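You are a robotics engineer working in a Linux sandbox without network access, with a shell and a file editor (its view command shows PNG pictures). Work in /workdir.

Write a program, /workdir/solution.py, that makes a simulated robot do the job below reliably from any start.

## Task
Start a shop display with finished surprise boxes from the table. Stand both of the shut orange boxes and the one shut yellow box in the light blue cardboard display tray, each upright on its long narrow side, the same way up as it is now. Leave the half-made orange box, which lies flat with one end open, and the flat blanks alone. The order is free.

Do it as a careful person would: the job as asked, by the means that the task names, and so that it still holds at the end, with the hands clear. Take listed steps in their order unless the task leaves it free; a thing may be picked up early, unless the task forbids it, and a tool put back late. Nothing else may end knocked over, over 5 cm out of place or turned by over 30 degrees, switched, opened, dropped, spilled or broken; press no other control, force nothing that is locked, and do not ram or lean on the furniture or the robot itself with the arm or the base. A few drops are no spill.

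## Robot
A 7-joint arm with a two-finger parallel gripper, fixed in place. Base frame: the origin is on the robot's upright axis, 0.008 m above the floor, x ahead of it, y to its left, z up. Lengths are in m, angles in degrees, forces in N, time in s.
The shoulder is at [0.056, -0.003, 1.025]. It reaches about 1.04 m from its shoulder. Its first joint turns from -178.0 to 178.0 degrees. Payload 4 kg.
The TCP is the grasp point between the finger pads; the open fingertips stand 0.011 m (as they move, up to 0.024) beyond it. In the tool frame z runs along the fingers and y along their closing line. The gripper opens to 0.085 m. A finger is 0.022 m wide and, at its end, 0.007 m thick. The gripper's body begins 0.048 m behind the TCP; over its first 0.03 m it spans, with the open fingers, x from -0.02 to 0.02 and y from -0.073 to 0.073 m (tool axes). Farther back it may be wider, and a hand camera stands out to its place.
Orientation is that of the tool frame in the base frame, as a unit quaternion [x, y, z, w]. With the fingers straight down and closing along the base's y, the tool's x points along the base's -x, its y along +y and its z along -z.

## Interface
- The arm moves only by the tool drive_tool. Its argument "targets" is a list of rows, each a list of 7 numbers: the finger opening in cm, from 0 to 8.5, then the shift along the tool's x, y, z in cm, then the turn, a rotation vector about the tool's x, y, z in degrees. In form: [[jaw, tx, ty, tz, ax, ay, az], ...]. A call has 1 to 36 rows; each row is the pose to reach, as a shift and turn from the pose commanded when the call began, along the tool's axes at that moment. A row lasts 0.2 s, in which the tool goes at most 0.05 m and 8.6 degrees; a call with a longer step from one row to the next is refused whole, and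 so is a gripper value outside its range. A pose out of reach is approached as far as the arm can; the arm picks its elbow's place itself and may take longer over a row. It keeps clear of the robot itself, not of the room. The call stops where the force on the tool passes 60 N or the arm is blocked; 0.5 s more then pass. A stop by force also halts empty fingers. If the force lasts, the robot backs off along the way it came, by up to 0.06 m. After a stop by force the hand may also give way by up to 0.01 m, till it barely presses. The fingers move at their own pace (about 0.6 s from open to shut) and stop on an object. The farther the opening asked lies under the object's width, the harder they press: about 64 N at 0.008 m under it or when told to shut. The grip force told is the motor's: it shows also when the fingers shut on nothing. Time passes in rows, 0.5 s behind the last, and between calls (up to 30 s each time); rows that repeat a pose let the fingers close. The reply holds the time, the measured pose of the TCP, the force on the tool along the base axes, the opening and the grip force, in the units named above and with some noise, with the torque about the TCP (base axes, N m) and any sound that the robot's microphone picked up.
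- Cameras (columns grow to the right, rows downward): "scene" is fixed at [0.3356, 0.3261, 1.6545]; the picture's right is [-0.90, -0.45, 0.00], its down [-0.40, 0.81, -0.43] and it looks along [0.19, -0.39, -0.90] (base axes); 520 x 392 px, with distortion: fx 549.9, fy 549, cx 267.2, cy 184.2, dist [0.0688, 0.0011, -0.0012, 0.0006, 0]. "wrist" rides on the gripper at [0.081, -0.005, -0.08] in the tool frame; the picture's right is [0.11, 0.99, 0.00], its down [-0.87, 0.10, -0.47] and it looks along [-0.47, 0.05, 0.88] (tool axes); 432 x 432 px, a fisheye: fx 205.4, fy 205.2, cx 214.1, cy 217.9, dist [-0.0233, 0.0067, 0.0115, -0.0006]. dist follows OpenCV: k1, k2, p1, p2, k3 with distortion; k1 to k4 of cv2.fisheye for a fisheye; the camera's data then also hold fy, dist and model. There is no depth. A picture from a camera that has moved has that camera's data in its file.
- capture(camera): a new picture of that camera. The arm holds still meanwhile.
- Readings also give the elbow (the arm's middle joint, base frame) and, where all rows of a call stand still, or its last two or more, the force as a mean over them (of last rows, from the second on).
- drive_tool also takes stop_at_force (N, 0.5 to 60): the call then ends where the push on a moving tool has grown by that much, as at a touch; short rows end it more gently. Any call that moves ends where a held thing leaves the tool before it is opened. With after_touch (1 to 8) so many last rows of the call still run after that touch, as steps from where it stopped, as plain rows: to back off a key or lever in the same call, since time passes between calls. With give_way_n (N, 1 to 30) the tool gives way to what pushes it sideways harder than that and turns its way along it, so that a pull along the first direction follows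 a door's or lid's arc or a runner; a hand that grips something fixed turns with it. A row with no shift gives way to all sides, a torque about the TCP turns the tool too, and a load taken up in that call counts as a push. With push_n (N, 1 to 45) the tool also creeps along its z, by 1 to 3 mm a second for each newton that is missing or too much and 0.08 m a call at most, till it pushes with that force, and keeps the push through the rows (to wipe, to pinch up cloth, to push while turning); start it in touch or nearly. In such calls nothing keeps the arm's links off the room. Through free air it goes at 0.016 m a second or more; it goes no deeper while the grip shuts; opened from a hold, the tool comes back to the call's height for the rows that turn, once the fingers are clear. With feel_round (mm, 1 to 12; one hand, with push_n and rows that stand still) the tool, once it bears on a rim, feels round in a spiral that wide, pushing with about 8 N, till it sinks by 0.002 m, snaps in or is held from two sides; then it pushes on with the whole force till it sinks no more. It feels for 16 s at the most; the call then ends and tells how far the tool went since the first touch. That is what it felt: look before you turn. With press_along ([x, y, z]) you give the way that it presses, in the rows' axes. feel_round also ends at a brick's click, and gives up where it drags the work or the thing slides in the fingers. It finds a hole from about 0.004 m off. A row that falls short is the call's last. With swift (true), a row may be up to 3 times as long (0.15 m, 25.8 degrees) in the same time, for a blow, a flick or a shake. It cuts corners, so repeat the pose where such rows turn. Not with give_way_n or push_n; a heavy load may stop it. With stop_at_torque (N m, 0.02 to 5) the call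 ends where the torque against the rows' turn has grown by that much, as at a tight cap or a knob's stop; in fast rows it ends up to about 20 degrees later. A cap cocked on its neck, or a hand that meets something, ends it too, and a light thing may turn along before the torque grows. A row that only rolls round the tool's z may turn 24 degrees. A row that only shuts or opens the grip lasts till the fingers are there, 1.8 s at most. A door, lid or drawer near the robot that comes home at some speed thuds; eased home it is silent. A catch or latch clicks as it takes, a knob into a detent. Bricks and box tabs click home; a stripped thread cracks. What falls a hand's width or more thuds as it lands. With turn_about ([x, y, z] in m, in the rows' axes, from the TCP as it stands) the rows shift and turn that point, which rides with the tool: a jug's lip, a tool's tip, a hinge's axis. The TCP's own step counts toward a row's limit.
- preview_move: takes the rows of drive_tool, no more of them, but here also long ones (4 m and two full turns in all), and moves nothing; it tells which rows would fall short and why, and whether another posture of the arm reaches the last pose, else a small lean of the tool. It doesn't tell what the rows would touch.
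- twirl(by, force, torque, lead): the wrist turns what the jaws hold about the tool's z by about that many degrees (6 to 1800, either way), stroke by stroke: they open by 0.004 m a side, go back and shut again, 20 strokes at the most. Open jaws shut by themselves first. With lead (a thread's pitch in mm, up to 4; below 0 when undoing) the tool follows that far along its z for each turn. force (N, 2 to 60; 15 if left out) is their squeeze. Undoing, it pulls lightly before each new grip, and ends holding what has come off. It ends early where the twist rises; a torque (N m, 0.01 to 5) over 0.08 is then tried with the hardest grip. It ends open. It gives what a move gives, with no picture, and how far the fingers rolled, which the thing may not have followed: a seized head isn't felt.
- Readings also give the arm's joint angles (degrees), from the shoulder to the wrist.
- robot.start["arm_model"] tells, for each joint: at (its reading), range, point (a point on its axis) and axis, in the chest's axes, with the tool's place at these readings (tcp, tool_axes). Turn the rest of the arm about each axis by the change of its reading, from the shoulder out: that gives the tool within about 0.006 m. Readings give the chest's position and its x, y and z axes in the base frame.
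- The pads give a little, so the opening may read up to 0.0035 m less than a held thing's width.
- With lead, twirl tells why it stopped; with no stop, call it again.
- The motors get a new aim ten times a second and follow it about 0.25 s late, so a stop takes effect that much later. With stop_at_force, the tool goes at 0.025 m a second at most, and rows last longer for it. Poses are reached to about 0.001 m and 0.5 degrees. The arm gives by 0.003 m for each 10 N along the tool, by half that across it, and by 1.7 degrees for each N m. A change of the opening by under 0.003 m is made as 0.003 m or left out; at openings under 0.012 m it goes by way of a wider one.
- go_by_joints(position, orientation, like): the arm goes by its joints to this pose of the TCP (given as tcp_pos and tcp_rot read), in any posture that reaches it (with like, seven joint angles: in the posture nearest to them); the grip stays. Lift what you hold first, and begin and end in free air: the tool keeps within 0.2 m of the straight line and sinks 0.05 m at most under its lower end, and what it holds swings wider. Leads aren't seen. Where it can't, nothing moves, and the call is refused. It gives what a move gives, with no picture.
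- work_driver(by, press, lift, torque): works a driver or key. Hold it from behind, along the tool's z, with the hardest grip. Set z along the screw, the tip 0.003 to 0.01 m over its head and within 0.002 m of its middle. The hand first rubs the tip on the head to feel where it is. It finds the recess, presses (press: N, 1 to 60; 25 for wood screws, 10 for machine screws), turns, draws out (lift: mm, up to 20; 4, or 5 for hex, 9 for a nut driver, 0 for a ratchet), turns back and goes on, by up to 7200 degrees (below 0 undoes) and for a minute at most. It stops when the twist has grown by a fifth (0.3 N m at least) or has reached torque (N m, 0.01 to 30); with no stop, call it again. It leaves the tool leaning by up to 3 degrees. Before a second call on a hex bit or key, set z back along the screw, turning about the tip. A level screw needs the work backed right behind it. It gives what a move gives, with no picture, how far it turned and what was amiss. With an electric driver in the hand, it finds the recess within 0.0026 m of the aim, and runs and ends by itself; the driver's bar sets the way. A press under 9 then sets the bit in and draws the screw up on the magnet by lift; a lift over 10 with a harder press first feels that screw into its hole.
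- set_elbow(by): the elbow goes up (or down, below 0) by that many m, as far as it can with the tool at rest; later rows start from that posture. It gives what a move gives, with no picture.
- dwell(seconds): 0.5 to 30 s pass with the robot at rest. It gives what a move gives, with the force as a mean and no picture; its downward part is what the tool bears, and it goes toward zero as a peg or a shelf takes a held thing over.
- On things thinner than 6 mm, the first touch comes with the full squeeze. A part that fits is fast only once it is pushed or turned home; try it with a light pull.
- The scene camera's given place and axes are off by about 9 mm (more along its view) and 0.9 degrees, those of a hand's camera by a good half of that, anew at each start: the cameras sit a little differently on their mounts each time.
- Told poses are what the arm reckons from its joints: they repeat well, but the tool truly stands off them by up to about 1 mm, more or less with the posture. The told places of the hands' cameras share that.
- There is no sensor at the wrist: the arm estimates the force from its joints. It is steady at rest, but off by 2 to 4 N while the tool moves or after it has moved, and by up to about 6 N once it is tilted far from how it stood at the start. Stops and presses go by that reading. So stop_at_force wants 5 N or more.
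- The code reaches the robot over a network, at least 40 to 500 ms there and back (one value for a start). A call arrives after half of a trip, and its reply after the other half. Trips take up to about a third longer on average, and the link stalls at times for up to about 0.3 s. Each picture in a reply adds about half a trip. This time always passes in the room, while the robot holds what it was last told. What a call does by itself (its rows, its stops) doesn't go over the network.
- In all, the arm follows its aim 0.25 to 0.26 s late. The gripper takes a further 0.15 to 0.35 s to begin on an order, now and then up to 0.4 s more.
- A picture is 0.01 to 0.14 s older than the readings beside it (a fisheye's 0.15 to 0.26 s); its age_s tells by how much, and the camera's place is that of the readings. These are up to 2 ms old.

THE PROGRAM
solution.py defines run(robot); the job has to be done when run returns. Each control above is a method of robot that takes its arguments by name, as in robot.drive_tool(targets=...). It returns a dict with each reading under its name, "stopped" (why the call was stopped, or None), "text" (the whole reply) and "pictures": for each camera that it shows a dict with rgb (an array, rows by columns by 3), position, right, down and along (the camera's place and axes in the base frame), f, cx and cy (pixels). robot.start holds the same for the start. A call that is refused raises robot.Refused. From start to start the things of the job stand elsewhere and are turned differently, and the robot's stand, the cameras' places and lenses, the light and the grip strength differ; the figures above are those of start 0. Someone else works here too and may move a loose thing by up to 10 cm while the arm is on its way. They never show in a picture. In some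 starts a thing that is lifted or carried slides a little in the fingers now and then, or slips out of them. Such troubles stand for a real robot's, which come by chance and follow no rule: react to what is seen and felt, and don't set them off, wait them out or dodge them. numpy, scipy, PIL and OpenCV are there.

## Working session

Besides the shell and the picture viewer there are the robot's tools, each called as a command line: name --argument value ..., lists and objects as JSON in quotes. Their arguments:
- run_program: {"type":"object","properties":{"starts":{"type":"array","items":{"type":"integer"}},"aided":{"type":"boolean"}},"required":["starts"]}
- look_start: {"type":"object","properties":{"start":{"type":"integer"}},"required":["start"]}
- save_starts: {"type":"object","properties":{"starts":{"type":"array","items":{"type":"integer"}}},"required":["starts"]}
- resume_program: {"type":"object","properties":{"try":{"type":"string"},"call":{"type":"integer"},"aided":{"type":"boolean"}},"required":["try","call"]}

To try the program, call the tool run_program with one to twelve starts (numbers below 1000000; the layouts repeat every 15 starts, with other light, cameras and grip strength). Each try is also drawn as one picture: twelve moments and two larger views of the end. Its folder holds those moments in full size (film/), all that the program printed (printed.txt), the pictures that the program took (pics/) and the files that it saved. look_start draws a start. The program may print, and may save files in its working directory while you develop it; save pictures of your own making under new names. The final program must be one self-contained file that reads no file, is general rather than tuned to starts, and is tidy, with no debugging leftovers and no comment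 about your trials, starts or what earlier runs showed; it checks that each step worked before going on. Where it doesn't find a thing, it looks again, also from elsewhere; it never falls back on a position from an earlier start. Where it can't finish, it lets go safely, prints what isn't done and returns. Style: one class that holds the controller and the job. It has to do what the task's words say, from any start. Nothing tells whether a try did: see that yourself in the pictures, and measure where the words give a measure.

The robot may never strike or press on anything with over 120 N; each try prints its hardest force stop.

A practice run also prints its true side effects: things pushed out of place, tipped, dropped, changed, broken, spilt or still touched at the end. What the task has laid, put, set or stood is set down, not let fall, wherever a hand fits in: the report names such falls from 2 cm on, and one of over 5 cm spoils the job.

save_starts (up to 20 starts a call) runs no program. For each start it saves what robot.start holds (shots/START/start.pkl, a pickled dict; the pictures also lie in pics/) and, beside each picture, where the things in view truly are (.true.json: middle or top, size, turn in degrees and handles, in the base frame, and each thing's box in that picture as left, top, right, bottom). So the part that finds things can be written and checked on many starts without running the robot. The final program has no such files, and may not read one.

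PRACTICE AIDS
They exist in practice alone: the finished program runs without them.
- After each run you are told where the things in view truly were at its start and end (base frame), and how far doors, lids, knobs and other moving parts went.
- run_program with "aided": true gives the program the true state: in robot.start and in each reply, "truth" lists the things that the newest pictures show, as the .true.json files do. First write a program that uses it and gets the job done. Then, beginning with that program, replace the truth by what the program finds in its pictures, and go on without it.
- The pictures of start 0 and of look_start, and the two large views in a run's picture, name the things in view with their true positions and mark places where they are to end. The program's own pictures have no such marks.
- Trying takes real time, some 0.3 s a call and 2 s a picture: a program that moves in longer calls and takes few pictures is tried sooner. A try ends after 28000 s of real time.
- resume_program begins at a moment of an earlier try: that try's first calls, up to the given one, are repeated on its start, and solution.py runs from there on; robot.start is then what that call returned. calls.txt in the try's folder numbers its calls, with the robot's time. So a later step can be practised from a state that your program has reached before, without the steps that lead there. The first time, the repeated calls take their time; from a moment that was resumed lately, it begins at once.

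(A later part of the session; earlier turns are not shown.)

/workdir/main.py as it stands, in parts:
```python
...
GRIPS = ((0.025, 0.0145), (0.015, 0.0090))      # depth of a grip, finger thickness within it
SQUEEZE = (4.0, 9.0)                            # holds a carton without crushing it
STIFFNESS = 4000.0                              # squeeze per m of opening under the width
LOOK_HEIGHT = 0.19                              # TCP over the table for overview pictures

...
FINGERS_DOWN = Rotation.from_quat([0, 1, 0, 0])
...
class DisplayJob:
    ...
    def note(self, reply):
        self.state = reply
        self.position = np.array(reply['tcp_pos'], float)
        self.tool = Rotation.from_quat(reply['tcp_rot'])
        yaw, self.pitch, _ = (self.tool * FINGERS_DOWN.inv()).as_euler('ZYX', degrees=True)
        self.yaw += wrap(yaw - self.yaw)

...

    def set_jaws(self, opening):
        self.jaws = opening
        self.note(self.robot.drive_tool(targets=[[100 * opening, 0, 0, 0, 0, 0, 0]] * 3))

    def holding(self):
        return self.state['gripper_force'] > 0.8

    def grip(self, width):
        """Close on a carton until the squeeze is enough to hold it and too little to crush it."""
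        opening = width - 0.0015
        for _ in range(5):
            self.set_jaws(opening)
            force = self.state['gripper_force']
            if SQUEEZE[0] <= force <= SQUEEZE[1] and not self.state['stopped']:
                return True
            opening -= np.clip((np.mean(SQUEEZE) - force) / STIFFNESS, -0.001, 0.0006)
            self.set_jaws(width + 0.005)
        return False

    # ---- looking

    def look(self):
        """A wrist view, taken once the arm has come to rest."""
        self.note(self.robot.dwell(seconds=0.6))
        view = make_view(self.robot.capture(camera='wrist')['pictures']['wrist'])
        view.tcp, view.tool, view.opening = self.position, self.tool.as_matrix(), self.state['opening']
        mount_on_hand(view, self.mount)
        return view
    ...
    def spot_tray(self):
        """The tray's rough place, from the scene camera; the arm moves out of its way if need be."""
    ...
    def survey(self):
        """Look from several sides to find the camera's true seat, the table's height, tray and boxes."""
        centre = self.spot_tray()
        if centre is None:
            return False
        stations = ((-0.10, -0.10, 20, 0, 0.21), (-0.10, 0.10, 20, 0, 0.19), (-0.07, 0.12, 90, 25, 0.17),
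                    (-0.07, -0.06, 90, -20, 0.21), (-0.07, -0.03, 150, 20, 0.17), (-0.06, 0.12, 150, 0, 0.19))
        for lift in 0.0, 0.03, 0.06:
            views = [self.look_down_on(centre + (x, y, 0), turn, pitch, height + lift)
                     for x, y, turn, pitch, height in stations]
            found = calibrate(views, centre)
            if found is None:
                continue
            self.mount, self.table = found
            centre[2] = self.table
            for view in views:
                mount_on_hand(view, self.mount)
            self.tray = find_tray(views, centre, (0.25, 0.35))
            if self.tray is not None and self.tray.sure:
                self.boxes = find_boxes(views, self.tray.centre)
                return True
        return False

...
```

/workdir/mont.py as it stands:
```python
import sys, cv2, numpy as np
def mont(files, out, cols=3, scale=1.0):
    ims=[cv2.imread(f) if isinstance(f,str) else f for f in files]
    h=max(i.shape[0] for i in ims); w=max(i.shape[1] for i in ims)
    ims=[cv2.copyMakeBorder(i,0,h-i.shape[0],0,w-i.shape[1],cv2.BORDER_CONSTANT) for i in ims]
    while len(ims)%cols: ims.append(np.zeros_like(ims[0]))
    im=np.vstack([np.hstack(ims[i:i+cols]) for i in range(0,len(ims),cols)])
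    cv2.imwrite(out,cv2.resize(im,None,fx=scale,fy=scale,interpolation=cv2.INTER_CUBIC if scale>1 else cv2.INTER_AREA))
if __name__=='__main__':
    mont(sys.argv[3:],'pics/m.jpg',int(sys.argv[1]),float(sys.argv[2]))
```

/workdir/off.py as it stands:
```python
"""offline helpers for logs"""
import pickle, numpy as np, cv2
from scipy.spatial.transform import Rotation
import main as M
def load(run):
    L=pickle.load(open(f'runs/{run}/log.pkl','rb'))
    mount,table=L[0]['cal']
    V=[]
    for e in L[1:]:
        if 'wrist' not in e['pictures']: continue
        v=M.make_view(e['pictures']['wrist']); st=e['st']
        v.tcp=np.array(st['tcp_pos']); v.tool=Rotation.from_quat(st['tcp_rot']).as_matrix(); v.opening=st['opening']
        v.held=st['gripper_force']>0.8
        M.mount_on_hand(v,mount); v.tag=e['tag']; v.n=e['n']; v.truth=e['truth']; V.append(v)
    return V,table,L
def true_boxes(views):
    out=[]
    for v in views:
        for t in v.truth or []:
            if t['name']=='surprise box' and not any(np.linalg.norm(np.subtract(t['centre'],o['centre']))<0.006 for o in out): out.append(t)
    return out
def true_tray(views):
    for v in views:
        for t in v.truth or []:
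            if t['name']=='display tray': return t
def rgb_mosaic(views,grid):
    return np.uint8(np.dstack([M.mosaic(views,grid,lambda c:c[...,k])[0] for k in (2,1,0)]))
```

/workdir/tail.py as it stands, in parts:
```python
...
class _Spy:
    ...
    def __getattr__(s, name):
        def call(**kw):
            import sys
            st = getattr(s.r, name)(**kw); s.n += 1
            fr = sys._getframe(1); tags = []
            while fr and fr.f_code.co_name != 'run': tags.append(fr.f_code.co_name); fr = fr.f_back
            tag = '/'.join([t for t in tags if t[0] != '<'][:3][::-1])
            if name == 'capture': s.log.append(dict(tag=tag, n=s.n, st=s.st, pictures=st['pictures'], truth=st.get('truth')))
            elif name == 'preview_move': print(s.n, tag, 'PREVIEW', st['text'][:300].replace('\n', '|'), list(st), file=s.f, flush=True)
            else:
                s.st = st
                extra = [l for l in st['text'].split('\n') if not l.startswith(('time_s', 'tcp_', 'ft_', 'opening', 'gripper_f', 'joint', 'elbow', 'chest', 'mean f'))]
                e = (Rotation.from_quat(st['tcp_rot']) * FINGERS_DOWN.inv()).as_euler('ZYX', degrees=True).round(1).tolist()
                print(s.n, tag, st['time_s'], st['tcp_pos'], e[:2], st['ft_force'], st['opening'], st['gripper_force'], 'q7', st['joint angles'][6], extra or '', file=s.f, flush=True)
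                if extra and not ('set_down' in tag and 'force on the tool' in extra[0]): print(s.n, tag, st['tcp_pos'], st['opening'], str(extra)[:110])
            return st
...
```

resume_program --try "008_start23" --call 160

```text
start 23: the program ran to its end; ended at 665 s after 363 calls; force stops 0; side effects: box orange is still touched; picture: runs/011_start23/film.png
truly, at the start (base frame, m): surprise box middle [0.548, 0.111, 0.786], turned -89.0 degrees; display tray top [0.661, -0.007, 0.755], turned -89.0 degrees; surprise box middle [0.544, 0.157, 0.786], turned 79.0 degrees; surprise box middle [0.53, 0.003, 0.786], turned 17.0 degrees; surprise box middle [0.555, 0.33, 0.786], turned -86.0 degrees; surprise box middle [0.556, 0.357, 0.786], turned -86.0 degrees; surprise box middle [0.551, 0.408, 0.786], turned -87.0 degrees; surprise box middle [0.556, 0.383, 0.786], turned -87.0 degrees; surprise box middle [0.553, 0.306, 0.786], turned -86.0 degrees; surprise box middle [0.551, 0.433, 0.786], turned -88.0 degrees; surprise box middle [0.554, 0.281, 0.786], turned -85.0 degrees; surprise box middle [0.554, 0.457, 0.786], turned -89.0 degrees; surprise box middle [0.557, 0.256, 0.786], turned -86.0 degrees; rightmost orange surprise box lid middle [0.499, 0.165, 0.786], turned to 0.0 degrees (shut 0.0, open 100.0); surprise box middle [0.553, 0.482, 0.786], turned -89.0 degrees; surprise box middle [0.556, 0.228, 0.786], turned -90.0 degrees
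truly, at the end (base frame, m): surprise box middle [0.549, 0.113, 0.786], turned -89.0 degrees; surprise box middle [0.659, -0.008, 0.787], turned 91.0 degrees; surprise box middle [0.659, -0.051, 0.787], turned 91.0 degrees; surprise box middle [0.556, 0.228, 0.786], turned -90.0 degrees; rightmost orange surprise box lid tab middle [0.619, 0.0, 0.787], turned to 90.0 degrees (shut 0.0, open 90.0); rightmost orange surprise box lid middle [0.614, -0.01, 0.787], turned to 0.0 degrees (shut 0.0, open 100.0); surprise box middle [0.557, 0.256, 0.786], turned -86.0 degrees; surprise box middle [0.554, 0.281, 0.786], turned -85.0 degrees; surprise box middle [0.666, 0.238, 0.786], turned -79.0 degrees; yellow surprise box lid tab middle [0.62, -0.043, 0.787], turned to 90.0 degrees (shut 0.0, open 90.0); display tray middle [0.661, -0.007, 0.81], turned -89.0 degrees; yellow surprise box lid middle [0.614, -0.052, 0.787], turned to 0.0 degrees (shut 0.0, open 100.0); surprise box middle [0.658, 0.268, 0.786], turned -78.0 degrees; surprise box middle [0.553, 0.306, 0.786], turned -86.0 degrees; surprise box middle [0.652, 0.296, 0.786], turned -80.0 degrees; surprise box middle [0.555, 0.33, 0.786], turned -86.0 degrees
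truly, parts that move: rightmost orange surprise box lid turns from 0 (shut) to 100 (open) degrees: 0 at the start, 0 to 0 on the way, 0 at the end; rightmost orange surprise box lid tab turns from 0 (shut) to 90 (open) degrees: 90 at the start, 90 to 90 on the way, 90 at the end; yellow surprise box lid tab turns from 0 (shut) to 90 (open) degrees: 90 at the start, 90 to 90 on the way, 90 at the end; yellow surprise box lid turns from 0 (shut) to 100 (open) degrees: 0 at the start, 0 to 0 on the way, 0 at the end
0.0264/2.9/2.2s   
0.0192/2.1/1.6s   0.0187/0.6/1.5s   0.0187/0.0/1.7s   0.0187/0.0/1.6s   0.0192/0.1/1.5s   0.0187/0.4/1.6s   0.0187/0.0/1.5s   0.0187/0.1/1.7s   0.0187/0.1/1.6s   0.0187/0.0/1.5s   0.0187/0.1/1.3s   0.0192/1.2/1.6s   0.0187/2.2/1.5s   0.0187/1.2/1.6s   0.0187/0.6/1.6s   0.0187/0.4/1.5s   0.0187/0.1/1.6s   0.0187/0.6/1.6s   0.0192/0.5/1.6s   0.0192/0.0/1.7s   0.0192/0.3/1.5s   0.0187/2.3/1.8s   0.0187/0.9/1.6s   0.0187/0.4/1.5s   0.0187/0.0/1.5s   0.0187/0.1/1.5s   0.0187/0.1/1.6s   0.0192/1.2/1.6s   0.0192/0.1/1.5s   0.0192/0.4/1.6s   0.0192/3.1/1.6s   0.0187/0.7/1.6s   0.0187/0.3/1.5s   0.0187/0.6/1.6s   0.0187/0.0/1.5s   0.0187/0.1/1.6s   0.0187/0.0/1.6s   0.0187/0.1/1.5s   0.0192/0.7/1.6s   0.0187/0.1/1.5s   0.0187/0.1/1.6s   0.0187/0.1/1.6s   0.0192/0.0/1.6s   0.0192/0.1/1.6s   0.0192/0.1/1.5s   0.0192/0.0/1.6s   0.0192/0.1/1.6s   0.0192/0.0/1.5s   0.0192/0.1/1.6s   0.0192/3.5/1.5s   0.0187/0.3/1.6s   0.0187/0.1/1.6s   0.0187/0.2/1.7s   0.0187/0.0/1.6s   0.0187/0.0/1.6s   0.0192/0.2/1.5s   0.0192/1.0/1.6s   0.0187/2.1/1.6s   0.0187/1.1/2.0s   0.0187/0.3/1.7s   0.0187/0.8/1.6s   0.0192/0.1/1.5s   0.0187/0.0/1.6s   0.0187/0.1/1.6s   0.0187/0.1/1.5s   0.0192/0.1/1.7s   0.0192/0.1/1.6s   0.0192/0.0/1.5s   0.0192/0.1/1.5s   0.0192/0.0/1.7s   0.0187/2.8/1.4s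   0.0187/0.8/1.5s   0.0187/0.4/1.5s   0.0187/0.5/1.6s   0.0192/0.4/1.6s   0.0187/0.1/1.5s   0.0187/0.1/1.5s   0.0187/0.1/1.6s   0.0192/0.2/1.6s   0.0187/0.0/1.5s   0.0187/0.1/1.6s   0.0192/0.0/1.5s   0.0192/0.7/1.5s   0.0187/3.1/1.6s   0.0187/0.2/1.5s   0.0187/0.9/1.6s   0.0187/0.0/1.6s   0.0187/0.1/1.5s   0.0187/0.1/1.5s   0.0187/0.0/1.6s   0.0187/0.1/1.6s   0.0187/0.0/1.6s   0.0192/0.6/1.5s   0.0192/0.5/1.6s   0.0187/3.3/1.5s   0.0192/2.0/1.6s   0.0187/0.5/1.6s   0.0187/0.1/1.6s   0.0187/0.0/1.5s   0.0187/0.1/1.6s   0.0187/0.0/1.6s   0.0187/0.1/1.5s   0.0192/0.0/1.6s   0.0187/0.1/1.6s   0.0187/0.0/1.4s   0.0187/0.1/1.5s   0.0187/0.0/1.4s   0.0187/0.1/1.5s   0.0187/0.0/1.5s   0.0187/0.0/1.6s   0.0187/0.0/1.6s   0.0192/0.0/1.5s   0.0192/0.0/1.5s   0.0192/0.3/1.6s   0.0187/2.4/1.5s   0.0187/1.8/1.6s   0.0187/0.6/1.5s   0.0187/0.3/1.6s   0.0187/0.1/1.5s   0.0192/0.9/1.5s
```

```bash
cd /workdir && cat > solution.py <<'EOF'
import numpy as np
def run(robot):
    t=[robot.start['time_s']]
    def j(o,n=3,d=(0,0,0,0,0,0)):
        r=robot.drive_tool(targets=[[o,*d]]*n); h=[l for l in r['text'].split('\n') if 'heard' in l]
        r['s']=f"{r['opening']}/{r['gripper_force']}/{r['time_s']-t[0]:.1f}s {r['stopped'] or ''} {h or ''}"
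        t[0]=r['time_s']
        if h: print(r['s']); raise StopIteration
        return r
    F=[]
    try:
        print(j(1.95)['s'])
        rng=np.random.default_rng(1); p=np.zeros(6); low=0
        for k in range(300):
            q=rng.uniform(-1,1,6)*[.1,.08,.1,.2,.3,.5]
            j(3.45,1); j(3.45,1,(q-p).tolist())
            r=j(1.85); F.append(r['gripper_force'])
            if not 1.5<r['gripper_force']<9 or not 0.019<r['opening']<0.0205: print('<<',k,np.round(q-p,2),r['s']); low+=1
            if low>5: break
            p=q
    except StopIteration: pass
    print(len(F),np.percentile(F,[0,10,50,90,100]))
EOF
```

```text
(no output)
```

resume_program --try "008_start23" --call 160

```text
start 23: the program ran to its end; ended at 1215 s after 901 calls; force stops 0; side effects: box orange is still touched; picture: runs/012_start23/film.png
truly, at the start (base frame, m): surprise box middle [0.548, 0.111, 0.786], turned -89.0 degrees; display tray top [0.661, -0.007, 0.755], turned -89.0 degrees; surprise box middle [0.544, 0.157, 0.786], turned 79.0 degrees; surprise box middle [0.53, 0.003, 0.786], turned 17.0 degrees; surprise box middle [0.555, 0.33, 0.786], turned -86.0 degrees; surprise box middle [0.556, 0.357, 0.786], turned -86.0 degrees; surprise box middle [0.551, 0.408, 0.786], turned -87.0 degrees; surprise box middle [0.556, 0.383, 0.786], turned -87.0 degrees; surprise box middle [0.553, 0.306, 0.786], turned -86.0 degrees; surprise box middle [0.551, 0.433, 0.786], turned -88.0 degrees; surprise box middle [0.554, 0.281, 0.786], turned -85.0 degrees; surprise box middle [0.554, 0.457, 0.786], turned -89.0 degrees; surprise box middle [0.557, 0.256, 0.786], turned -86.0 degrees; rightmost orange surprise box lid middle [0.499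, 0.165, 0.786], turned to 0.0 degrees (shut 0.0, open 100.0); surprise box middle [0.553, 0.482, 0.786], turned -89.0 degrees; surprise box middle [0.556, 0.228, 0.786], turned -90.0 degrees
truly, at the end (base frame, m): surprise box middle [0.53, 0.112, 0.786], turned -89.0 degrees; surprise box middle [0.659, -0.008, 0.787], turned 91.0 degrees; surprise box middle [0.659, -0.051, 0.787], turned 91.0 degrees; surprise box middle [0.556, 0.228, 0.786], turned -90.0 degrees; rightmost orange surprise box lid tab middle [0.619, 0.0, 0.787], turned to 90.0 degrees (shut 0.0, open 90.0); rightmost orange surprise box lid middle [0.614, -0.01, 0.787], turned to 0.0 degrees (shut 0.0, open 100.0); surprise box middle [0.557, 0.256, 0.786], turned -86.0 degrees; surprise box middle [0.554, 0.281, 0.786], turned -85.0 degrees; surprise box middle [0.666, 0.238, 0.786], turned -79.0 degrees; yellow surprise box lid tab middle [0.62, -0.043, 0.787], turned to 90.0 degrees (shut 0.0, open 90.0); display tray middle [0.661, -0.007, 0.81], turned -89.0 degrees; yellow surprise box lid middle [0.614, -0.052, 0.787], turned to 0.0 degrees (shut 0.0, open 100.0); surprise box middle [0.658, 0.268, 0.786], turned -78.0 degrees; surprise box middle [0.553, 0.306, 0.786], turned -86.0 degrees; surprise box middle [0.652, 0.296, 0.786], turned -80.0 degrees; surprise box middle [0.555, 0.33, 0.786], turned -86.0 degrees
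truly, parts that move: rightmost orange surprise box lid turns from 0 (shut) to 100 (open) degrees: 0 at the start, 0 to 0 on the way, 0 at the end; rightmost orange surprise box lid tab turns from 0 (shut) to 90 (open) degrees: 90 at the start, 90 to 90 on the way, 90 at the end; yellow surprise box lid tab turns from 0 (shut) to 90 (open) degrees: 90 at the start, 90 to 90 on the way, 90 at the end; yellow surprise box lid turns from 0 (shut) to 100 (open) degrees: 0 at the start, 0 to 0 on the way, 0 at the end
0.0199/3.1/1.6s  
300 [5.  6.  6.3 6.8 7.7]
```

```bash
cd /workdir && cat > solution.py <<'EOF'
import numpy as np
def run(robot):
    t=[robot.start['time_s']]
    def j(o,n=3,d=(0,0,0,0,0,0)):
        r=robot.drive_tool(targets=[[o,*d]]*n); h=[l for l in r['text'].split('\n') if 'heard' in l]
        r['s']=f"{o} {r['opening']}/{r['gripper_force']}/{r['time_s']-t[0]:.1f}s {r['stopped'] or ''} {h or ''}"
        t[0]=r['time_s']
        print(r['s'])
    j(3.45,1,(0.15,0.1,-0.1,0.2,0.2,0.6)); j(1.85); j(3.45); j(1.85)
EOF
grep -iE "grip|open" runs/002_start0/printed.txt | head -30 | cut -c1-160
```

```text
opening: 0.0851
gripper_force: 0.0
grip 2.50 19.3 [0.5509, 0.1545, 0.7961] [1.0, 0.0, -0.2] 0.0247 0.1 None []
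grip 2.20 20.5 [0.5509, 0.1545, 0.7961] [0.9, 0.0, -0.2] 0.0217 0.0 None []
grip 1.90 21.8 [0.5509, 0.1545, 0.7961] [0.9, -0.1, -0.3] 0.0201 4.4 None []
grip 3.00 37.9 [0.6584, -0.006, 0.797] [0.4, 0.5, -0.9] 0.0304 0.0 None []
opening: 0.0304
gripper_force: 0.0
grip 2.40 46.6 [0.5873, 0.2075, 0.7963] [1.0, 0.3, -0.3] 0.0243 0.1 None []
grip 2.10 47.8 [0.5873, 0.2075, 0.7963] [1.0, 0.4, -0.4] 0.0217 0.1 None []
grip 1.80 49.8 [0.5873, 0.2075, 0.7964] [0.9, 0.3, -0.4] 0.0277 1.8 stopped in row 3: the held thing left the tool; the commanded pose is now the measured one [
grip 3.00 65.4 [0.6592, 0.0701, 0.7916] [1.1, -0.3, -0.2] 0.03 0.0 None []
opening: 0.03
gripper_force: 0.0
grip 2.30 74.2 [0.554, 0.0764, 0.8911] [1.0, -0.2, 0.2] 0.0232 0.0 None []
grip 2.00 75.5 [0.554, 0.0764, 0.8911] [1.2, -0.2, 0.2] 0.0201 0.2 None []
grip 1.70 76.7 [0.554, 0.0764, 0.8911] [1.0, -0.2, 0.1] 0.0171 0.0 None []
grip 3.00 91.3 [0.6588, 0.0318, 0.7938] [1.8, 1.1, 0.2] 0.03 0.1 None []
opening: 0.03
gripper_force: 0.1
```

resume_program --try "008_start23" --call 160

```text
start 23: the program ran to its end; ended at 176 s after 4 calls; force stops 0; side effects: box orange broken; the hand isn't clear of box orange; picture: runs/013_start23/film.png
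truly, at the start (base frame, m): surprise box middle [0.548, 0.111, 0.786], turned -89.0 degrees; display tray top [0.661, -0.007, 0.755], turned -89.0 degrees; surprise box middle [0.544, 0.157, 0.786], turned 79.0 degrees; surprise box middle [0.53, 0.003, 0.786], turned 17.0 degrees; surprise box middle [0.555, 0.33, 0.786], turned -86.0 degrees; surprise box middle [0.556, 0.357, 0.786], turned -86.0 degrees; surprise box middle [0.551, 0.408, 0.786], turned -87.0 degrees; surprise box middle [0.556, 0.383, 0.786], turned -87.0 degrees; surprise box middle [0.553, 0.306, 0.786], turned -86.0 degrees; surprise box middle [0.551, 0.433, 0.786], turned -88.0 degrees; surprise box middle [0.554, 0.281, 0.786], turned -85.0 degrees; surprise box middle [0.554, 0.457, 0.786], turned -89.0 degrees; surprise box middle [0.557, 0.256, 0.786], turned -86.0 degrees; rightmost orange surprise box lid middle [0.499, 0.165, 0.786], turned to 0.0 degrees (shut 0.0, open 100.0); surprise box middle [0.553, 0.482, 0.786], turned -89.0 degrees; surprise box middle [0.556, 0.228, 0.786], turned -90.0 degrees
truly, at the end (base frame, m): surprise box middle [0.548, 0.112, 0.786], turned -89.0 degrees; surprise box middle [0.659, -0.008, 0.787], turned 91.0 degrees; surprise box middle [0.659, -0.051, 0.787], turned 91.0 degrees; surprise box middle [0.556, 0.228, 0.786], turned -90.0 degrees; rightmost orange surprise box lid tab middle [0.619, 0.0, 0.787], turned to 90.0 degrees (shut 0.0, open 90.0); rightmost orange surprise box lid middle [0.614, -0.01, 0.787], turned to 0.0 degrees (shut 0.0, open 100.0); surprise box middle [0.557, 0.256, 0.786], turned -86.0 degrees; surprise box middle [0.554, 0.281, 0.786], turned -85.0 degrees; yellow surprise box lid tab middle [0.62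, -0.043, 0.787], turned to 90.0 degrees (shut 0.0, open 90.0); surprise box middle [0.666, 0.238, 0.786], turned -79.0 degrees; display tray middle [0.661, -0.007, 0.81], turned -89.0 degrees; yellow surprise box lid middle [0.614, -0.052, 0.787], turned to 0.0 degrees (shut 0.0, open 100.0); surprise box middle [0.658, 0.268, 0.786], turned -78.0 degrees; surprise box middle [0.553, 0.306, 0.786], turned -86.0 degrees; surprise box middle [0.652, 0.296, 0.786], turned -80.0 degrees; surprise box middle [0.555, 0.33, 0.786], turned -86.0 degrees
truly, parts that move: rightmost orange surprise box lid turns from 0 (shut) to 100 (open) degrees: 0 at the start, 0 to 0 on the way, 0 at the end; rightmost orange surprise box lid tab turns from 0 (shut) to 90 (open) degrees: 90 at the start, 90 to 90 on the way, 90 at the end; yellow surprise box lid tab turns from 0 (shut) to 90 (open) degrees: 90 at the start, 90 to 90 on the way, 90 at the end; yellow surprise box lid turns from 0 (shut) to 100 (open) degrees: 0 at the start, 0 to 0 on the way, 0 at the end
3.45 0.0352/0.1/0.8s  
1.85 0.0184/56.1/2.1s  
3.45 0.034/0.1/1.3s  ['heard: crack']
1.85 0.018/0.1/1.6s
```

```bash
cd /workdir && cat > solution.py <<'EOF'
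import numpy as np
def run(robot):
    t=[robot.start['time_s']]
    def j(o,n=3,d=(0,0,0,0,0,0)):
        r=robot.drive_tool(targets=[[o,*d]]*n); h=[l for l in r['text'].split('\n') if 'heard' in l]
        s=f"{o} {r['opening']}/{r['gripper_force']}/{r['time_s']-t[0]:.1f}s {r['stopped'] or ''} {h or ''}"
        t[0]=r['time_s']
        if o<2.2 or h: print(s)
        return h
    for o in (2.05,2.0,1.96,1.93,1.9,1.87,1.84,1.81,1.78,1.75,1.72,1.69,1.66,1.63,1.6):
        if j(o) or j(2.6): break
EOF
```

```text
(no output)
```

resume_program --try "008_start23" --call 160

```text
start 23: the program ran to its end; ended at 215 s after 30 calls; force stops 0; side effects: the hand isn't clear of box orange; picture: runs/014_start23/film.png
truly, at the start (base frame, m): surprise box middle [0.548, 0.111, 0.786], turned -89.0 degrees; display tray top [0.661, -0.007, 0.755], turned -89.0 degrees; surprise box middle [0.544, 0.157, 0.786], turned 79.0 degrees; surprise box middle [0.53, 0.003, 0.786], turned 17.0 degrees; surprise box middle [0.555, 0.33, 0.786], turned -86.0 degrees; surprise box middle [0.556, 0.357, 0.786], turned -86.0 degrees; surprise box middle [0.551, 0.408, 0.786], turned -87.0 degrees; surprise box middle [0.556, 0.383, 0.786], turned -87.0 degrees; surprise box middle [0.553, 0.306, 0.786], turned -86.0 degrees; surprise box middle [0.551, 0.433, 0.786], turned -88.0 degrees; surprise box middle [0.554, 0.281, 0.786], turned -85.0 degrees; surprise box middle [0.554, 0.457, 0.786], turned -89.0 degrees; surprise box middle [0.557, 0.256, 0.786], turned -86.0 degrees; rightmost orange surprise box lid middle [0.499, 0.165, 0.786], turned to 0.0 degrees (shut 0.0, open 100.0); surprise box middle [0.553, 0.482, 0.786], turned -89.0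 degrees; surprise box middle [0.556, 0.228, 0.786], turned -90.0 degrees
truly, at the end (base frame, m): surprise box middle [0.548, 0.111, 0.786], turned -89.0 degrees; surprise box middle [0.659, -0.008, 0.787], turned 91.0 degrees; surprise box middle [0.659, -0.051, 0.787], turned 91.0 degrees; surprise box middle [0.556, 0.228, 0.786], turned -90.0 degrees; rightmost orange surprise box lid tab middle [0.619, 0.0, 0.787], turned to 90.0 degrees (shut 0.0, open 90.0); rightmost orange surprise box lid middle [0.614, -0.01, 0.787], turned to 0.0 degrees (shut 0.0, open 100.0); surprise box middle [0.557, 0.256, 0.786], turned -86.0 degrees; yellow surprise box lid tab middle [0.62, -0.043, 0.787], turned to 90.0 degrees (shut 0.0, open 90.0); surprise box middle [0.666, 0.238, 0.786], turned -79.0 degrees; surprise box middle [0.554, 0.281, 0.786], turned -85.0 degrees; display tray middle [0.661, -0.007, 0.81], turned -89.0 degrees; yellow surprise box lid middle [0.614, -0.052, 0.787], turned to 0.0 degrees (shut 0.0, open 100.0); surprise box middle [0.658, 0.268, 0.786], turned -78.0 degrees; surprise box middle [0.553, 0.306, 0.786], turned -86.0 degrees; surprise box middle [0.652, 0.296, 0.786], turned -80.0 degrees; surprise box middle [0.555, 0.33, 0.786], turned -86.0 degrees
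truly, parts that move: rightmost orange surprise box lid turns from 0 (shut) to 100 (open) degrees: 0 at the start, 0 to 0 on the way, 0 at the end; rightmost orange surprise box lid tab turns from 0 (shut) to 90 (open) degrees: 90 at the start, 90 to 90 on the way, 90 at the end; yellow surprise box lid tab turns from 0 (shut) to 90 (open) degrees: 90 at the start, 90 to 90 on the way, 90 at the end; yellow surprise box lid turns from 0 (shut) to 100 (open) degrees: 0 at the start, 0 to 0 on the way, 0 at the end
2.05 0.0199/0.1/1.6s  
2.0 0.0199/0.0/1.4s  
1.96 0.0199/0.1/1.4s  
1.93 0.0199/4.0/1.6s  
1.9 0.0196/5.1/1.6s  
1.87 0.0196/5.7/1.5s  
1.84 0.0196/5.9/1.3s  
1.81 0.0196/6.1/1.3s  
1.78 0.0196/11.3/1.5s  
1.75 0.0196/15.5/1.5s  
1.72 0.0196/13.5/1.6s  
1.69 0.0196/13.0/1.4s  
1.66 0.0196/18.3/1.6s  
1.63 0.0196/17.7/1.6s  
1.6 0.0192/23.3/1.6s
```

```bash
cd /workdir && cat > solution.py <<'EOF'
import numpy as np
def run(robot):
    def show(r):
        h=[l for l in r['text'].split('\n') if 'heard' in l]
        print(r['time_s'],r['opening'],r['gripper_force'],r['ft_force'],r['tcp_pos'],r['stopped'] or '',h or '')
    show(robot.drive_tool(targets=[[1.85,0.15,0,0,0,0,0]]))
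    for k in range(4):
        r=robot.capture(camera='wrist')
        print([(t['centre'],t['yaw'],t['tilt'],t['size']) for t in r['truth'] if t['name']=='surprise box' and abs(t['centre'][1]-0.11)<0.02])
    for k in range(3): show(robot.dwell(seconds=0.5))
EOF
```

```text
(no output)
```

resume_program --try "008_start23" --call 160 --aided true

```text
start 23: the program ran to its end; ended at 175 s after 8 calls; force stops 0; side effects: box orange broken; the hand isn't clear of box orange; picture: runs/015_start23/film.png
truly, at the start (base frame, m): surprise box middle [0.548, 0.111, 0.786], turned -89.0 degrees; display tray top [0.661, -0.007, 0.755], turned -89.0 degrees; surprise box middle [0.544, 0.157, 0.786], turned 79.0 degrees; surprise box middle [0.53, 0.003, 0.786], turned 17.0 degrees; surprise box middle [0.555, 0.33, 0.786], turned -86.0 degrees; surprise box middle [0.556, 0.357, 0.786], turned -86.0 degrees; surprise box middle [0.551, 0.408, 0.786], turned -87.0 degrees; surprise box middle [0.556, 0.383, 0.786], turned -87.0 degrees; surprise box middle [0.553, 0.306, 0.786], turned -86.0 degrees; surprise box middle [0.551, 0.433, 0.786], turned -88.0 degrees; surprise box middle [0.554, 0.281, 0.786], turned -85.0 degrees; surprise box middle [0.554, 0.457, 0.786], turned -89.0 degrees; surprise box middle [0.557, 0.256, 0.786], turned -86.0 degrees; rightmost orange surprise box lid middle [0.499, 0.165, 0.786], turned to 0.0 degrees (shut 0.0, open 100.0); surprise box middle [0.553, 0.482, 0.786], turned -89.0 degrees; surprise box middle [0.556, 0.228, 0.786], turned -90.0 degrees
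truly, at the end (base frame, m): surprise box middle [0.549, 0.111, 0.786], turned -89.0 degrees; surprise box middle [0.659, -0.008, 0.787], turned 91.0 degrees; surprise box middle [0.659, -0.051, 0.787], turned 91.0 degrees; surprise box middle [0.556, 0.228, 0.786], turned -90.0 degrees; rightmost orange surprise box lid tab middle [0.619, 0.0, 0.787], turned to 90.0 degrees (shut 0.0, open 90.0); rightmost orange surprise box lid middle [0.614, -0.01, 0.787], turned to 0.0 degrees (shut 0.0, open 100.0); surprise box middle [0.557, 0.256, 0.786], turned -86.0 degrees; surprise box middle [0.554, 0.281, 0.786], turned -85.0 degrees; yellow surprise box lid tab middle [0.62, -0.043, 0.787], turned to 90.0 degrees (shut 0.0, open 90.0); surprise box middle [0.666, 0.238, 0.786], turned -79.0 degrees; display tray middle [0.661, -0.007, 0.81], turned -89.0 degrees; yellow surprise box lid middle [0.614, -0.052, 0.787], turned to 0.0 degrees (shut 0.0, open 100.0); surprise box middle [0.658, 0.268, 0.786], turned -78.0 degrees; surprise box middle [0.553, 0.306, 0.786], turned -86.0 degrees; surprise box middle [0.652, 0.296, 0.786], turned -80.0 degrees; surprise box middle [0.555, 0.33, 0.786], turned -86.0 degrees
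truly, parts that move: rightmost orange surprise box lid turns from 0 (shut) to 100 (open) degrees: 0 at the start, 0 to 0 on the way, 0 at the end; rightmost orange surprise box lid tab turns from 0 (shut) to 90 (open) degrees: 90 at the start, 90 to 90 on the way, 90 at the end; yellow surprise box lid tab turns from 0 (shut) to 90 (open) degrees: 90 at the start, 90 to 90 on the way, 90 at the end; yellow surprise box lid turns from 0 (shut) to 100 (open) degrees: 0 at the start, 0 to 0 on the way, 0 at the end
171.1 0.0199 3.8 [-0.5, 0.0, 1.4] [0.5476, 0.1112, 0.8165]  
[([0.549, 0.111, 0.786], -89.0, 0, [0.02, 0.088, 0.064])]
[([0.549, 0.111, 0.786], -89.0, 0, [0.02, 0.088, 0.064])]
[([0.549, 0.111, 0.786], -89.0, 0, [0.02, 0.088, 0.064])]
[([0.549, 0.111, 0.786], -89.0, 0, [0.02, 0.088, 0.064])]
172.5 0.0283 0.2 [-0.5, 0.2, 1.4] [0.5477, 0.1113, 0.8166]  ['heard: crack']
173.5 0.0184 0.0 [-0.4, 0.2, 1.4] [0.5477, 0.1113, 0.8166]  
174.6 0.0184 0.1 [-0.4, 0.1, 1.4] [0.5477, 0.1113, 0.8166]
```

```bash
cd /workdir && cat runs/015_start23/calls.txt | tail -9; ls runs/015_start23/pics/*wrist.png | tail -6; python3 -c "
import glob,cv2
from mont import mont
F=sorted(glob.glob('runs/015_start23/pics/*wrist.png'))[-4:]
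mont([cv2.imread(f)[130:432,90:350] for f in F],'pics/m.jpg',4,1.4)"
```

```text
160 169.8 s drive_tool
161 171.1 s drive_tool
162 171.1 s capture
163 171.2 s capture
164 171.3 s capture
165 171.4 s capture
166 172.5 s dwell
167 173.5 s dwell
168 174.6 s dwell
runs/015_start23/pics/190_wrist.png
runs/015_start23/pics/191_wrist.png
runs/015_start23/pics/192_wrist.png
runs/015_start23/pics/193_wrist.png
```

View /workdir/pics/m.jpg

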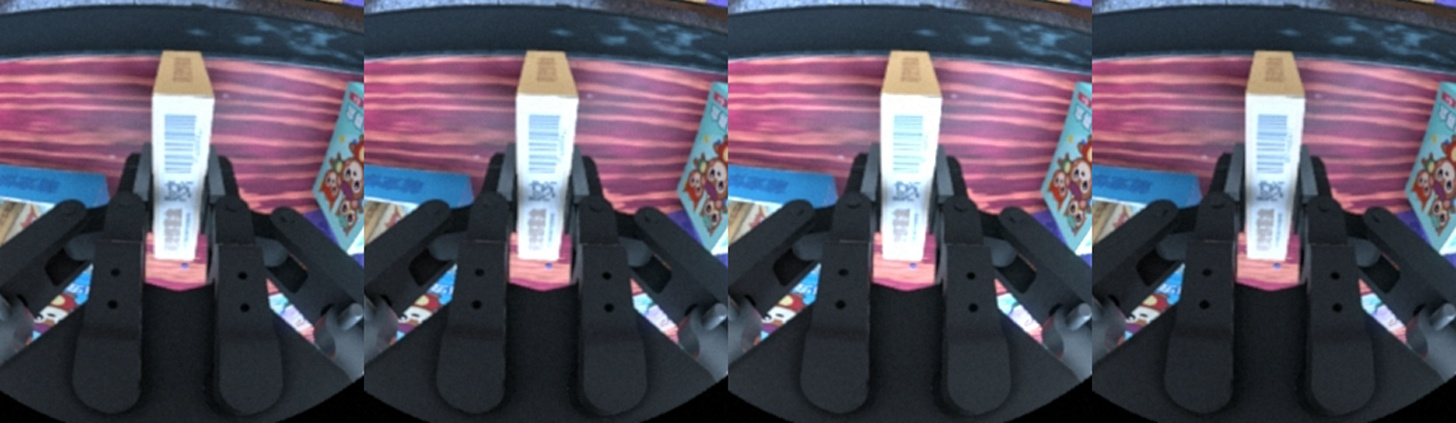

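```bash
cd /workdir && grep -vE "PREVIEW every|look_down_on/look" runs/008_start18/trace.txt | awk '($1>=77 && $1<=142) || $1=="##"' | cut -c1-250 | awk '{ if ($1=="##") print substr($0,1,250); else print $1,$2,$4,$5,$6,$7,$8,$12,$13,$15,$16,$17,$18,$19}' | tail -36; echo; grep -E "^## (scan|survey)" runs/008_start25/trace.txt | cut -c1-90;  grep -E "set_down|transfer/rise" runs/008_start25/trace.txt | cut -c1-130; python3 -c "
from off import *
V,table,L=load('008_start25')
print([(v.n,true_tray([v])['top'][:2]) for v in V if true_tray([v])][::3])"
```

```text
## survey (True, 0.7459, ([0.7124, 0.0121, 0.7459], -0.2, 0.1325), [([0.6796, 0.202, 0.8097], 175.1, [1.0, 1.0, 1.0, 0.94]), ([0.6596, 0.1394, 0.8096], 171.2, [0.9, 1.0, 1.0, 1.0]), ([0.5747, -0.0169, 0.8102], 89.7, [0.96, 1.0, 1.0, 1.0])], set())
## pick ('[8.01640852e-05 0.00000000e+00 1.67406263e-03]', -0.0, 0.025, 0.0345, (0,))
## scan (True, 0.7459, ([0.7124, 0.0121, 0.7459], -0.2, 0.1325), [([0.6798, 0.2023, 0.8094], 175.1, [1.0, 1.0, 1.0, 1.0]), ([0.5746, -0.0164, 0.8091], 89.7, [0.71, 1.0, 1.0, 1.0]), ([0.7131, -0.0279, 0.8096], -0.4, [1.0, 1.0, 0.98, 1.0])], {-1})
## pick ('[0.00038586 0.         0.00257094]', -0.0, 0.025, 0.0345, (0,))
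77 set_down/sink/move [0.7129, 0.0522, 0.8075] [-0.6, 0.1] 0.0197 5.9 -173.1    
78 place/set_down/set_jaws [0.7129, 0.0523, 0.8066] [-0.6, 0.2] 0.0265 0.0 -173.1    
79 transfer/rise/move [0.7124, 0.0517, 0.8437] [-0.6, -0.1] 0.0265 0.1 -173.4    
80 scan/rise/move [0.7128, 0.0516, 0.9055] [-0.6, -0.1] 0.0265 0.1 -174.8    
82 scan/look_down_on/move [0.7396, -0.0172, 0.9356] [16.9, 0.6] 0.0853 0.1 -155.9    
86 scan/look_down_on/move [0.7357, 0.0926, 0.9356] [25.2, 0.0] 0.0853 0.1 -157.1    
89 scan/look_down_on/reachable would fall short: row 4 4 at end (1 is at the
91 scan/look_down_on/move [0.7073, 0.2351, 0.9359] [36.5, -0.1] 0.0853 0.1 -159.1    
95 scan/look_down_on/move [0.6407, 0.0052, 0.9361] [18.6, -0.1] 0.0853 0.0 -149.6    
99 scan/look_down_on/move [0.7399, -0.0175, 0.9375] [17.0, 0.0] 0.0853 0.0 -155.2    
103 scan/look_down_on/move [0.7363, 0.0919, 0.9357] [24.8, -0.1] 0.0853 0.2 -157.1    
106 scan/look_down_on/reachable would fall short: row 3, joint 4 its end (1 is at
108 scan/look_down_on/move [0.7074, 0.2344, 0.9356] [36.8, 0.2] 0.0853 0.0 -158.6    
112 scan/look_down_on/move [0.6403, 0.0069, 0.9351] [18.5, -0.4] 0.0853 0.0 -149.3    
115 scan/look_down_on/reachable would fall short: row 6 4 at end (1 is at the
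117 scan/look_down_on/move [0.7208, 0.2248, 0.9349] [35.4, 0.3] 0.0853 0.1 -161.3    
121 scan/look_down_on/move [0.6309, 0.1702, 0.9349] [33.1, -0.1] 0.0853 0.1 -152.2    
125 scan/look_down_on/move [0.6394, -0.0065, 0.9362] [17.1, -0.1] 0.0853 0.1 -148.4    
129 scan/look_down_on/move [0.7223, -0.1398, 0.9356] [7.2, -0.0] 0.0853 0.0 -153.2    
## scan (True, 0.7459, ([0.7124, 0.0121, 0.7459], -0.2, 0.1325), [([0.6798, 0.2021, 0.8097], 175.2, [1.0, 1.0, 1.0, 1.0]), ([0.7127, -0.0263, 0.8102], -0.4, [0.96, 1.0, 1.0, 1.0]), ([0.7124, 0.0538, 0.8104], -0.8, [1.0, 1.0, 1.0, 1.0])], {1, -1})
133 pick/travel/move [0.6789, 0.2026, 0.8977] [-4.5, 0.1] 0.0347 0.1 -175.3    
134 new/pick/move [0.6798, 0.2014, 0.8474] [-5.2, -0.3] 0.0347 0.0 -173.1    
135 new/pick/look [0.6797, 0.2015, 0.8475] [-5.2, -0.2] 0.0347 0.0 -173.1    
137 pick/straddle/move [0.6803, 0.2025, 0.8365] [-4.5, -0.0] 0.0347 0.1 -173.0    
138 straddle/sink/move [0.6799, 0.2018, 0.8281] [-5.0, 0.2] 0.0347 0.1 -172.7    
139 straddle/sink/move [0.6797, 0.2021, 0.8075] [-5.0, -0.0] 0.0347 0.1 -172.5    
140 pick/grip/set_jaws [0.6797, 0.202, 0.8077] [-5.2, -0.0] 0.0201 4.2 -172.5    
## pick ('[7.71685093e-05 0.00000000e+00 1.98036944e-03]', -0.0, 0.025, 0.0345, (0,))
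141 carry/rise/move [0.6787, 0.2016, 0.8918] [-5.0, -0.3] 0.0201 4.6 -174.8    
## scan (True, 0.7459, ([0.7124, 0.0121, 0.7459], -0.2, 0.1325), [([0.7127, -0.0271, 0.8098], -0.6, [1.0, 1.0, 1.0, 1.0]), ([0.7124, 0.0531, 0.8103], -0.8, [1.0, 1.0, 1.0, 1.0]), ([0.7128, 0.0124, 0.81], -0.1, [1.0, 1.0, 1.0, 1.0])], {0, 1, -1})

## survey (True, 0.7573, ([0.703, 0.0101, 0.7573], 0.4, 0.1369), [([0.6149, 0.1906, 0.8215
## scan (True, 0.7573, ([0.7035, 0.0056, 0.7573], 0.5, 0.1369), [([0.6152, 0.1906, 0.8212]
## scan (True, 0.7573, ([0.7035, 0.0056, 0.7573], 0.5, 0.1369), [([0.6151, 0.1908, 0.8212]
## scan (True, 0.7573, ([0.7035, 0.0056, 0.7573], 0.5, 0.1369), [([0.7036, -0.038, 0.8225]
40 set_down/sink/move 50.5 [0.7037, -0.0295, 0.8285] [0.6, -0.2] [0.3, -1.0, 1.3] 0.0196 6.3 q7 -159.4 
41 set_down/sink/move 53.1 [0.7038, -0.0317, 0.8206] [0.1, 0.0] [0.3, 0.3, 1.5] 0.0196 6.5 q7 -159.8 
42 place/set_down/set_jaws 54.7 [0.7035, -0.0316, 0.8193] [0.1, 0.0] [-0.3, -0.4, 0.4] 0.0264 0.1 q7 -159.8 
43 transfer/rise/move 56.5 [0.7035, -0.0314, 0.8545] [0.1, -0.1] [-0.1, 0.3, -1.1] 0.0264 0.2 q7 -160.7 
75 set_down/sink/move 95.2 [0.7033, 0.0468, 0.8293] [0.5, 0.0] [1.1, 0.9, 1.5] 0.0196 5.0 q7 -166.0 
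76 set_down/sink/move 97.8 [0.704, 0.0465, 0.8214] [0.5, 0.1] [0.0, 0.6, 3.8] 0.0196 5.5 q7 -165.9 
77 place/set_down/set_jaws 99.4 [0.7037, 0.0464, 0.8201] [0.5, -0.5] [0.5, 0.3, 0.5] 0.0264 0.0 q7 -165.6 
78 transfer/rise/move 101.2 [0.7036, 0.0456, 0.8546] [0.5, -0.5] [1.0, 0.2, -2.4] 0.0264 0.0 q7 -166.5 
110 set_down/sink/move 139.1 [0.7028, 0.0055, 0.8288] [0.7, 0.1] [-0.2, 0.6, 0.7] 0.0196 4.2 q7 -157.1 
111 set_down/sink/move 141.7 [0.7035, 0.0056, 0.8211] [0.2, -0.1] [-0.1, 0.9, 1.8] 0.0196 4.8 q7 -157.0 
112 place/set_down/set_jaws 143.3 [0.7032, 0.0056, 0.82] [0.2, -0.1] [-0.2, 0.6, -0.6] 0.0264 0.0 q7 -157.0 
113 transfer/rise/move 145.1 [0.704, 0.0054, 0.855] [0.2, -0.1] [-0.9, 1.2, -2.0] 0.0264 0.1 q7 -158.3 
[(4, [0.705, 0.011]), (16, [0.705, 0.011]), (29, [0.705, 0.011]), (52, [0.705, 0.007]), (65, [0.705, 0.007]), (87, [0.705, 0.007]), (100, [0.705, 0.007]), (122, [0.705, 0.006])]
```

```bash
cd /workdir && python3 -c "
from off import *
import glob
for r in sorted(glob.glob('runs/008*')):
    if r.endswith(('t2','t7','t23')): continue
    V,table,L=load(r[5:])
    out=[];last=None
    for v in V:
        t=true_tray([v])
        if t and (t['top'][:2],t['yaw'])!=last: last=(t['top'][:2],t['yaw']); out.append((v.n,*last))
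    print(r,true_tray(V)['size'],out)
    print('    ',[ (l.split()[0],l.split()[4]) for l in open(r+'/trace.txt') if 'set_down/set_jaws' in l])
"; grep -vE "PREVIEW every" runs/008_start25/trace.txt | awk '$1>=33 && $1<=48' | cut -c1-150
```

```text
runs/008_start16 [0.135, 0.129] [(4, [0.71, -0.008], -93.0)]
     [('42', '-0.051,'), ('82', '0.033,'), ('118', '-0.0094,')]
runs/008_start17 [0.13, 0.124] [(4, [0.722, -0.003], -94.0), (48, [0.72, -0.002], -94.0), (87, [0.72, -0.001], -94.0)]
     [('42', '-0.0421,'), ('81', '0.0386,'), ('116', '-0.0023,')]
runs/008_start18 [0.127, 0.121] [(4, [0.715, 0.012], -90.0), (48, [0.715, 0.011], -90.0), (84, [0.715, 0.013], -90.0), (154, [0.715, 0.012], -90.0)]
     [('42', '-0.0277,'), ('78', '0.0523,'), ('148', '0.0114,')]
runs/008_start20 [0.135, 0.129] [(4, [0.674, 0.044], -88.0), (47, [0.674, 0.043], -88.0)]
     [('41', '0.001,'), ('76', '0.0424,'), ('109', '0.085,')]
runs/008_start21 [0.129, 0.124] [(4, [0.656, 0.058], -84.0), (47, [0.656, 0.059], -84.0), (82, [0.657, 0.057], -85.0)]
     [('41', '0.0987,'), ('76', '0.0196,'), ('107', '0.0588,')]
runs/008_start22 [0.128, 0.123] [(4, [0.664, 0.022], -88.0)]
     [('45', '-0.0176,'), ('86', '0.0627,'), ('123', '0.0228,')]
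runs/008_start24 [0.134, 0.128] [(4, [0.72, -0.015], -92.0), (47, [0.72, -0.016], -91.0), (82, [0.72, -0.016], -92.0)]
     [('41', '-0.0572,'), ('76', '0.0264,'), ('111', '-0.0149,')]
runs/008_start25 [0.131, 0.125] [(4, [0.705, 0.011], -90.0), (48, [0.705, 0.007], -89.0), (118, [0.705, 0.006], -89.0)]
     [('42', '-0.0316,'), ('77', '0.0464,'), ('112', '0.0056,')]
runs/008_start26 [0.142, 0.136] [(4, [0.709, 0.041], -89.0)]
     [('41', '-0.0019,'), ('76', '0.0411,'), ('107', '0.0849,')]
33 pick/grip/set_jaws 37.1 [0.6117, 0.1396, 0.8191] [172.8, 0.2] [0.4, 0.2, 0.5] 0.0196 7.0 q7 -21.3 
34 carry/rise/move 39.5 [0.6116, 0.1397, 0.904] [172.8, 0.3] [0.6, 0.1, -1.8] 0.0196 6.9 q7 -21.2 
36 carry/travel/move 42.6 [0.6596, 0.0503, 0.9029] [82.9, 0.3] [-0.6, 2.2, 0.1] 0.0196 6.5 q7 -91.6 
37 carry/travel/move 45.5 [0.7046, -0.0305, 0.9028] [0.3, 0.3] [-0.8, 2.5, -0.8] 0.0196 6.3 q7 -162.2 
38 transfer/place/look 46.7 [0.7045, -0.0303, 0.9029] [0.6, 0.3] [-0.6, 2.7, -0.2] 0.0196 6.0 q7 -162.0 
40 set_down/sink/move 50.5 [0.7037, -0.0295, 0.8285] [0.6, -0.2] [0.3, -1.0, 1.3] 0.0196 6.3 q7 -159.4 
41 set_down/sink/move 53.1 [0.7038, -0.0317, 0.8206] [0.1, 0.0] [0.3, 0.3, 1.5] 0.0196 6.5 q7 -159.8 
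42 place/set_down/set_jaws 54.7 [0.7035, -0.0316, 0.8193] [0.1, 0.0] [-0.3, -0.4, 0.4] 0.0264 0.1 q7 -159.8 
43 transfer/rise/move 56.5 [0.7035, -0.0314, 0.8545] [0.1, -0.1] [-0.1, 0.3, -1.1] 0.0264 0.2 q7 -160.7 
44 scan/rise/move 58.0 [0.7037, -0.0322, 0.9175] [0.1, -0.2] [0.9, -0.8, -1.9] 0.0264 0.0 q7 -162.4 
46 scan/look_down_on/move 59.8 [0.7299, -0.0196, 0.9461] [16.4, 0.5] [-0.2, -0.5, 0.8] 0.0852 0.0 q7 -152.9 
47 scan/look_down_on/look 61.0 [0.7299, -0.0196, 0.9463] [16.4, 0.5] [-0.1, -0.4, 0.6] 0.0852 0.1 q7 -152.9 
```

```bash
cd /workdir && python3 - <<'EOF'
s=open('main.py').read()
a=s.index("    def grip(self, width):"); b=s.index("    # ---- looking")
s=s[:a]+'''    def grip(self, width):
        """Close on a carton a little farther each time, until the squeeze is just enough to hold it.

        Jaws that are asked for a millimetre too little can crush it, and they make no small
        changes, so they open between the steps.
        """
        touched = False
        for opening in width + np.arange(0.0005, -0.004, -0.0003):
            self.set_jaws(opening)
            if touched and self.state['gripper_force'] >= SQUEEZE:
                return True
            touched = touched or self.holding()
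            self.set_jaws(width + 0.005)
        return False

'''+s[b:]
s=s.replace("""SQUEEZE = (4.0, 9.0)                            # holds a carton without crushing it
STIFFNESS = 4000.0                              # squeeze per m of opening under the width
""","""SQUEEZE = 4.0                                   # holds a carton without crushing it
POSTURE = [0, 20, 0, 85, 0, 75, 0]              # joints with the elbow up, far from their stops
""")
s=s.replace('''    def set_jaws(self, opening):''','''    def unwind(self):
        """Take the posture that leaves the joints the most room, at the height of the start."""
        orientation = (Rotation.from_euler('z', 180, degrees=True) * FINGERS_DOWN).as_quat().tolist()
        for ahead in 0.45, 0.40, 0.52:
            position = [ahead, 0.0, self.robot.start['tcp_pos'][2]]
            try:
                return self.note(self.robot.go_by_joints(position=position, orientation=orientation, like=POSTURE))
            except self.robot.Refused:
                continue

    def set_jaws(self, opening):''')
s=s.replace('''        stations = ((-0.10, -0.10, 20, 0, 0.21), (-0.10, 0.10, 20, 0, 0.19), (-0.07, 0.12, 90, 25, 0.17),
                    (-0.07, -0.06, 90, -20, 0.21), (-0.07, -0.03, 150, 20, 0.17), (-0.06, 0.12, 150, 0, 0.19))
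''','''        stations = ((-0.06, 0.12, 150, 0, 0.19), (-0.07, -0.03, 150, 20, 0.17), (-0.07, -0.06, 90, -20, 0.21),
                    (-0.07, 0.12, 90, 25, 0.17), (-0.10, 0.10, 20, 0, 0.19), (-0.10, -0.10, 20, 0, 0.21))
''')
s=s.replace('''        centre = self.spot_tray()
''','''        self.unwind()
        centre = self.spot_tray()
''')
open('main.py','w').write(s)
t=open('tail.py').read()
t=t.replace("'q7', st['joint angles'][6],","'q', [round(st['joint angles'][i]) for i in (0,2,6)],")
t=t.replace("if extra and not ('set_down' in tag and 'force on the tool' in extra[0]):","s.k = s.__dict__.get('k', 0) + bool(extra)\n                if extra and s.k < 8 and not ('set_down' in tag and 'force on the tool' in extra[0]):")
open('tail.py','w').write(t)
EOF
cat main.py tail.py > solution.py; python3 -c "import solution"
```

```text
(no output)
```

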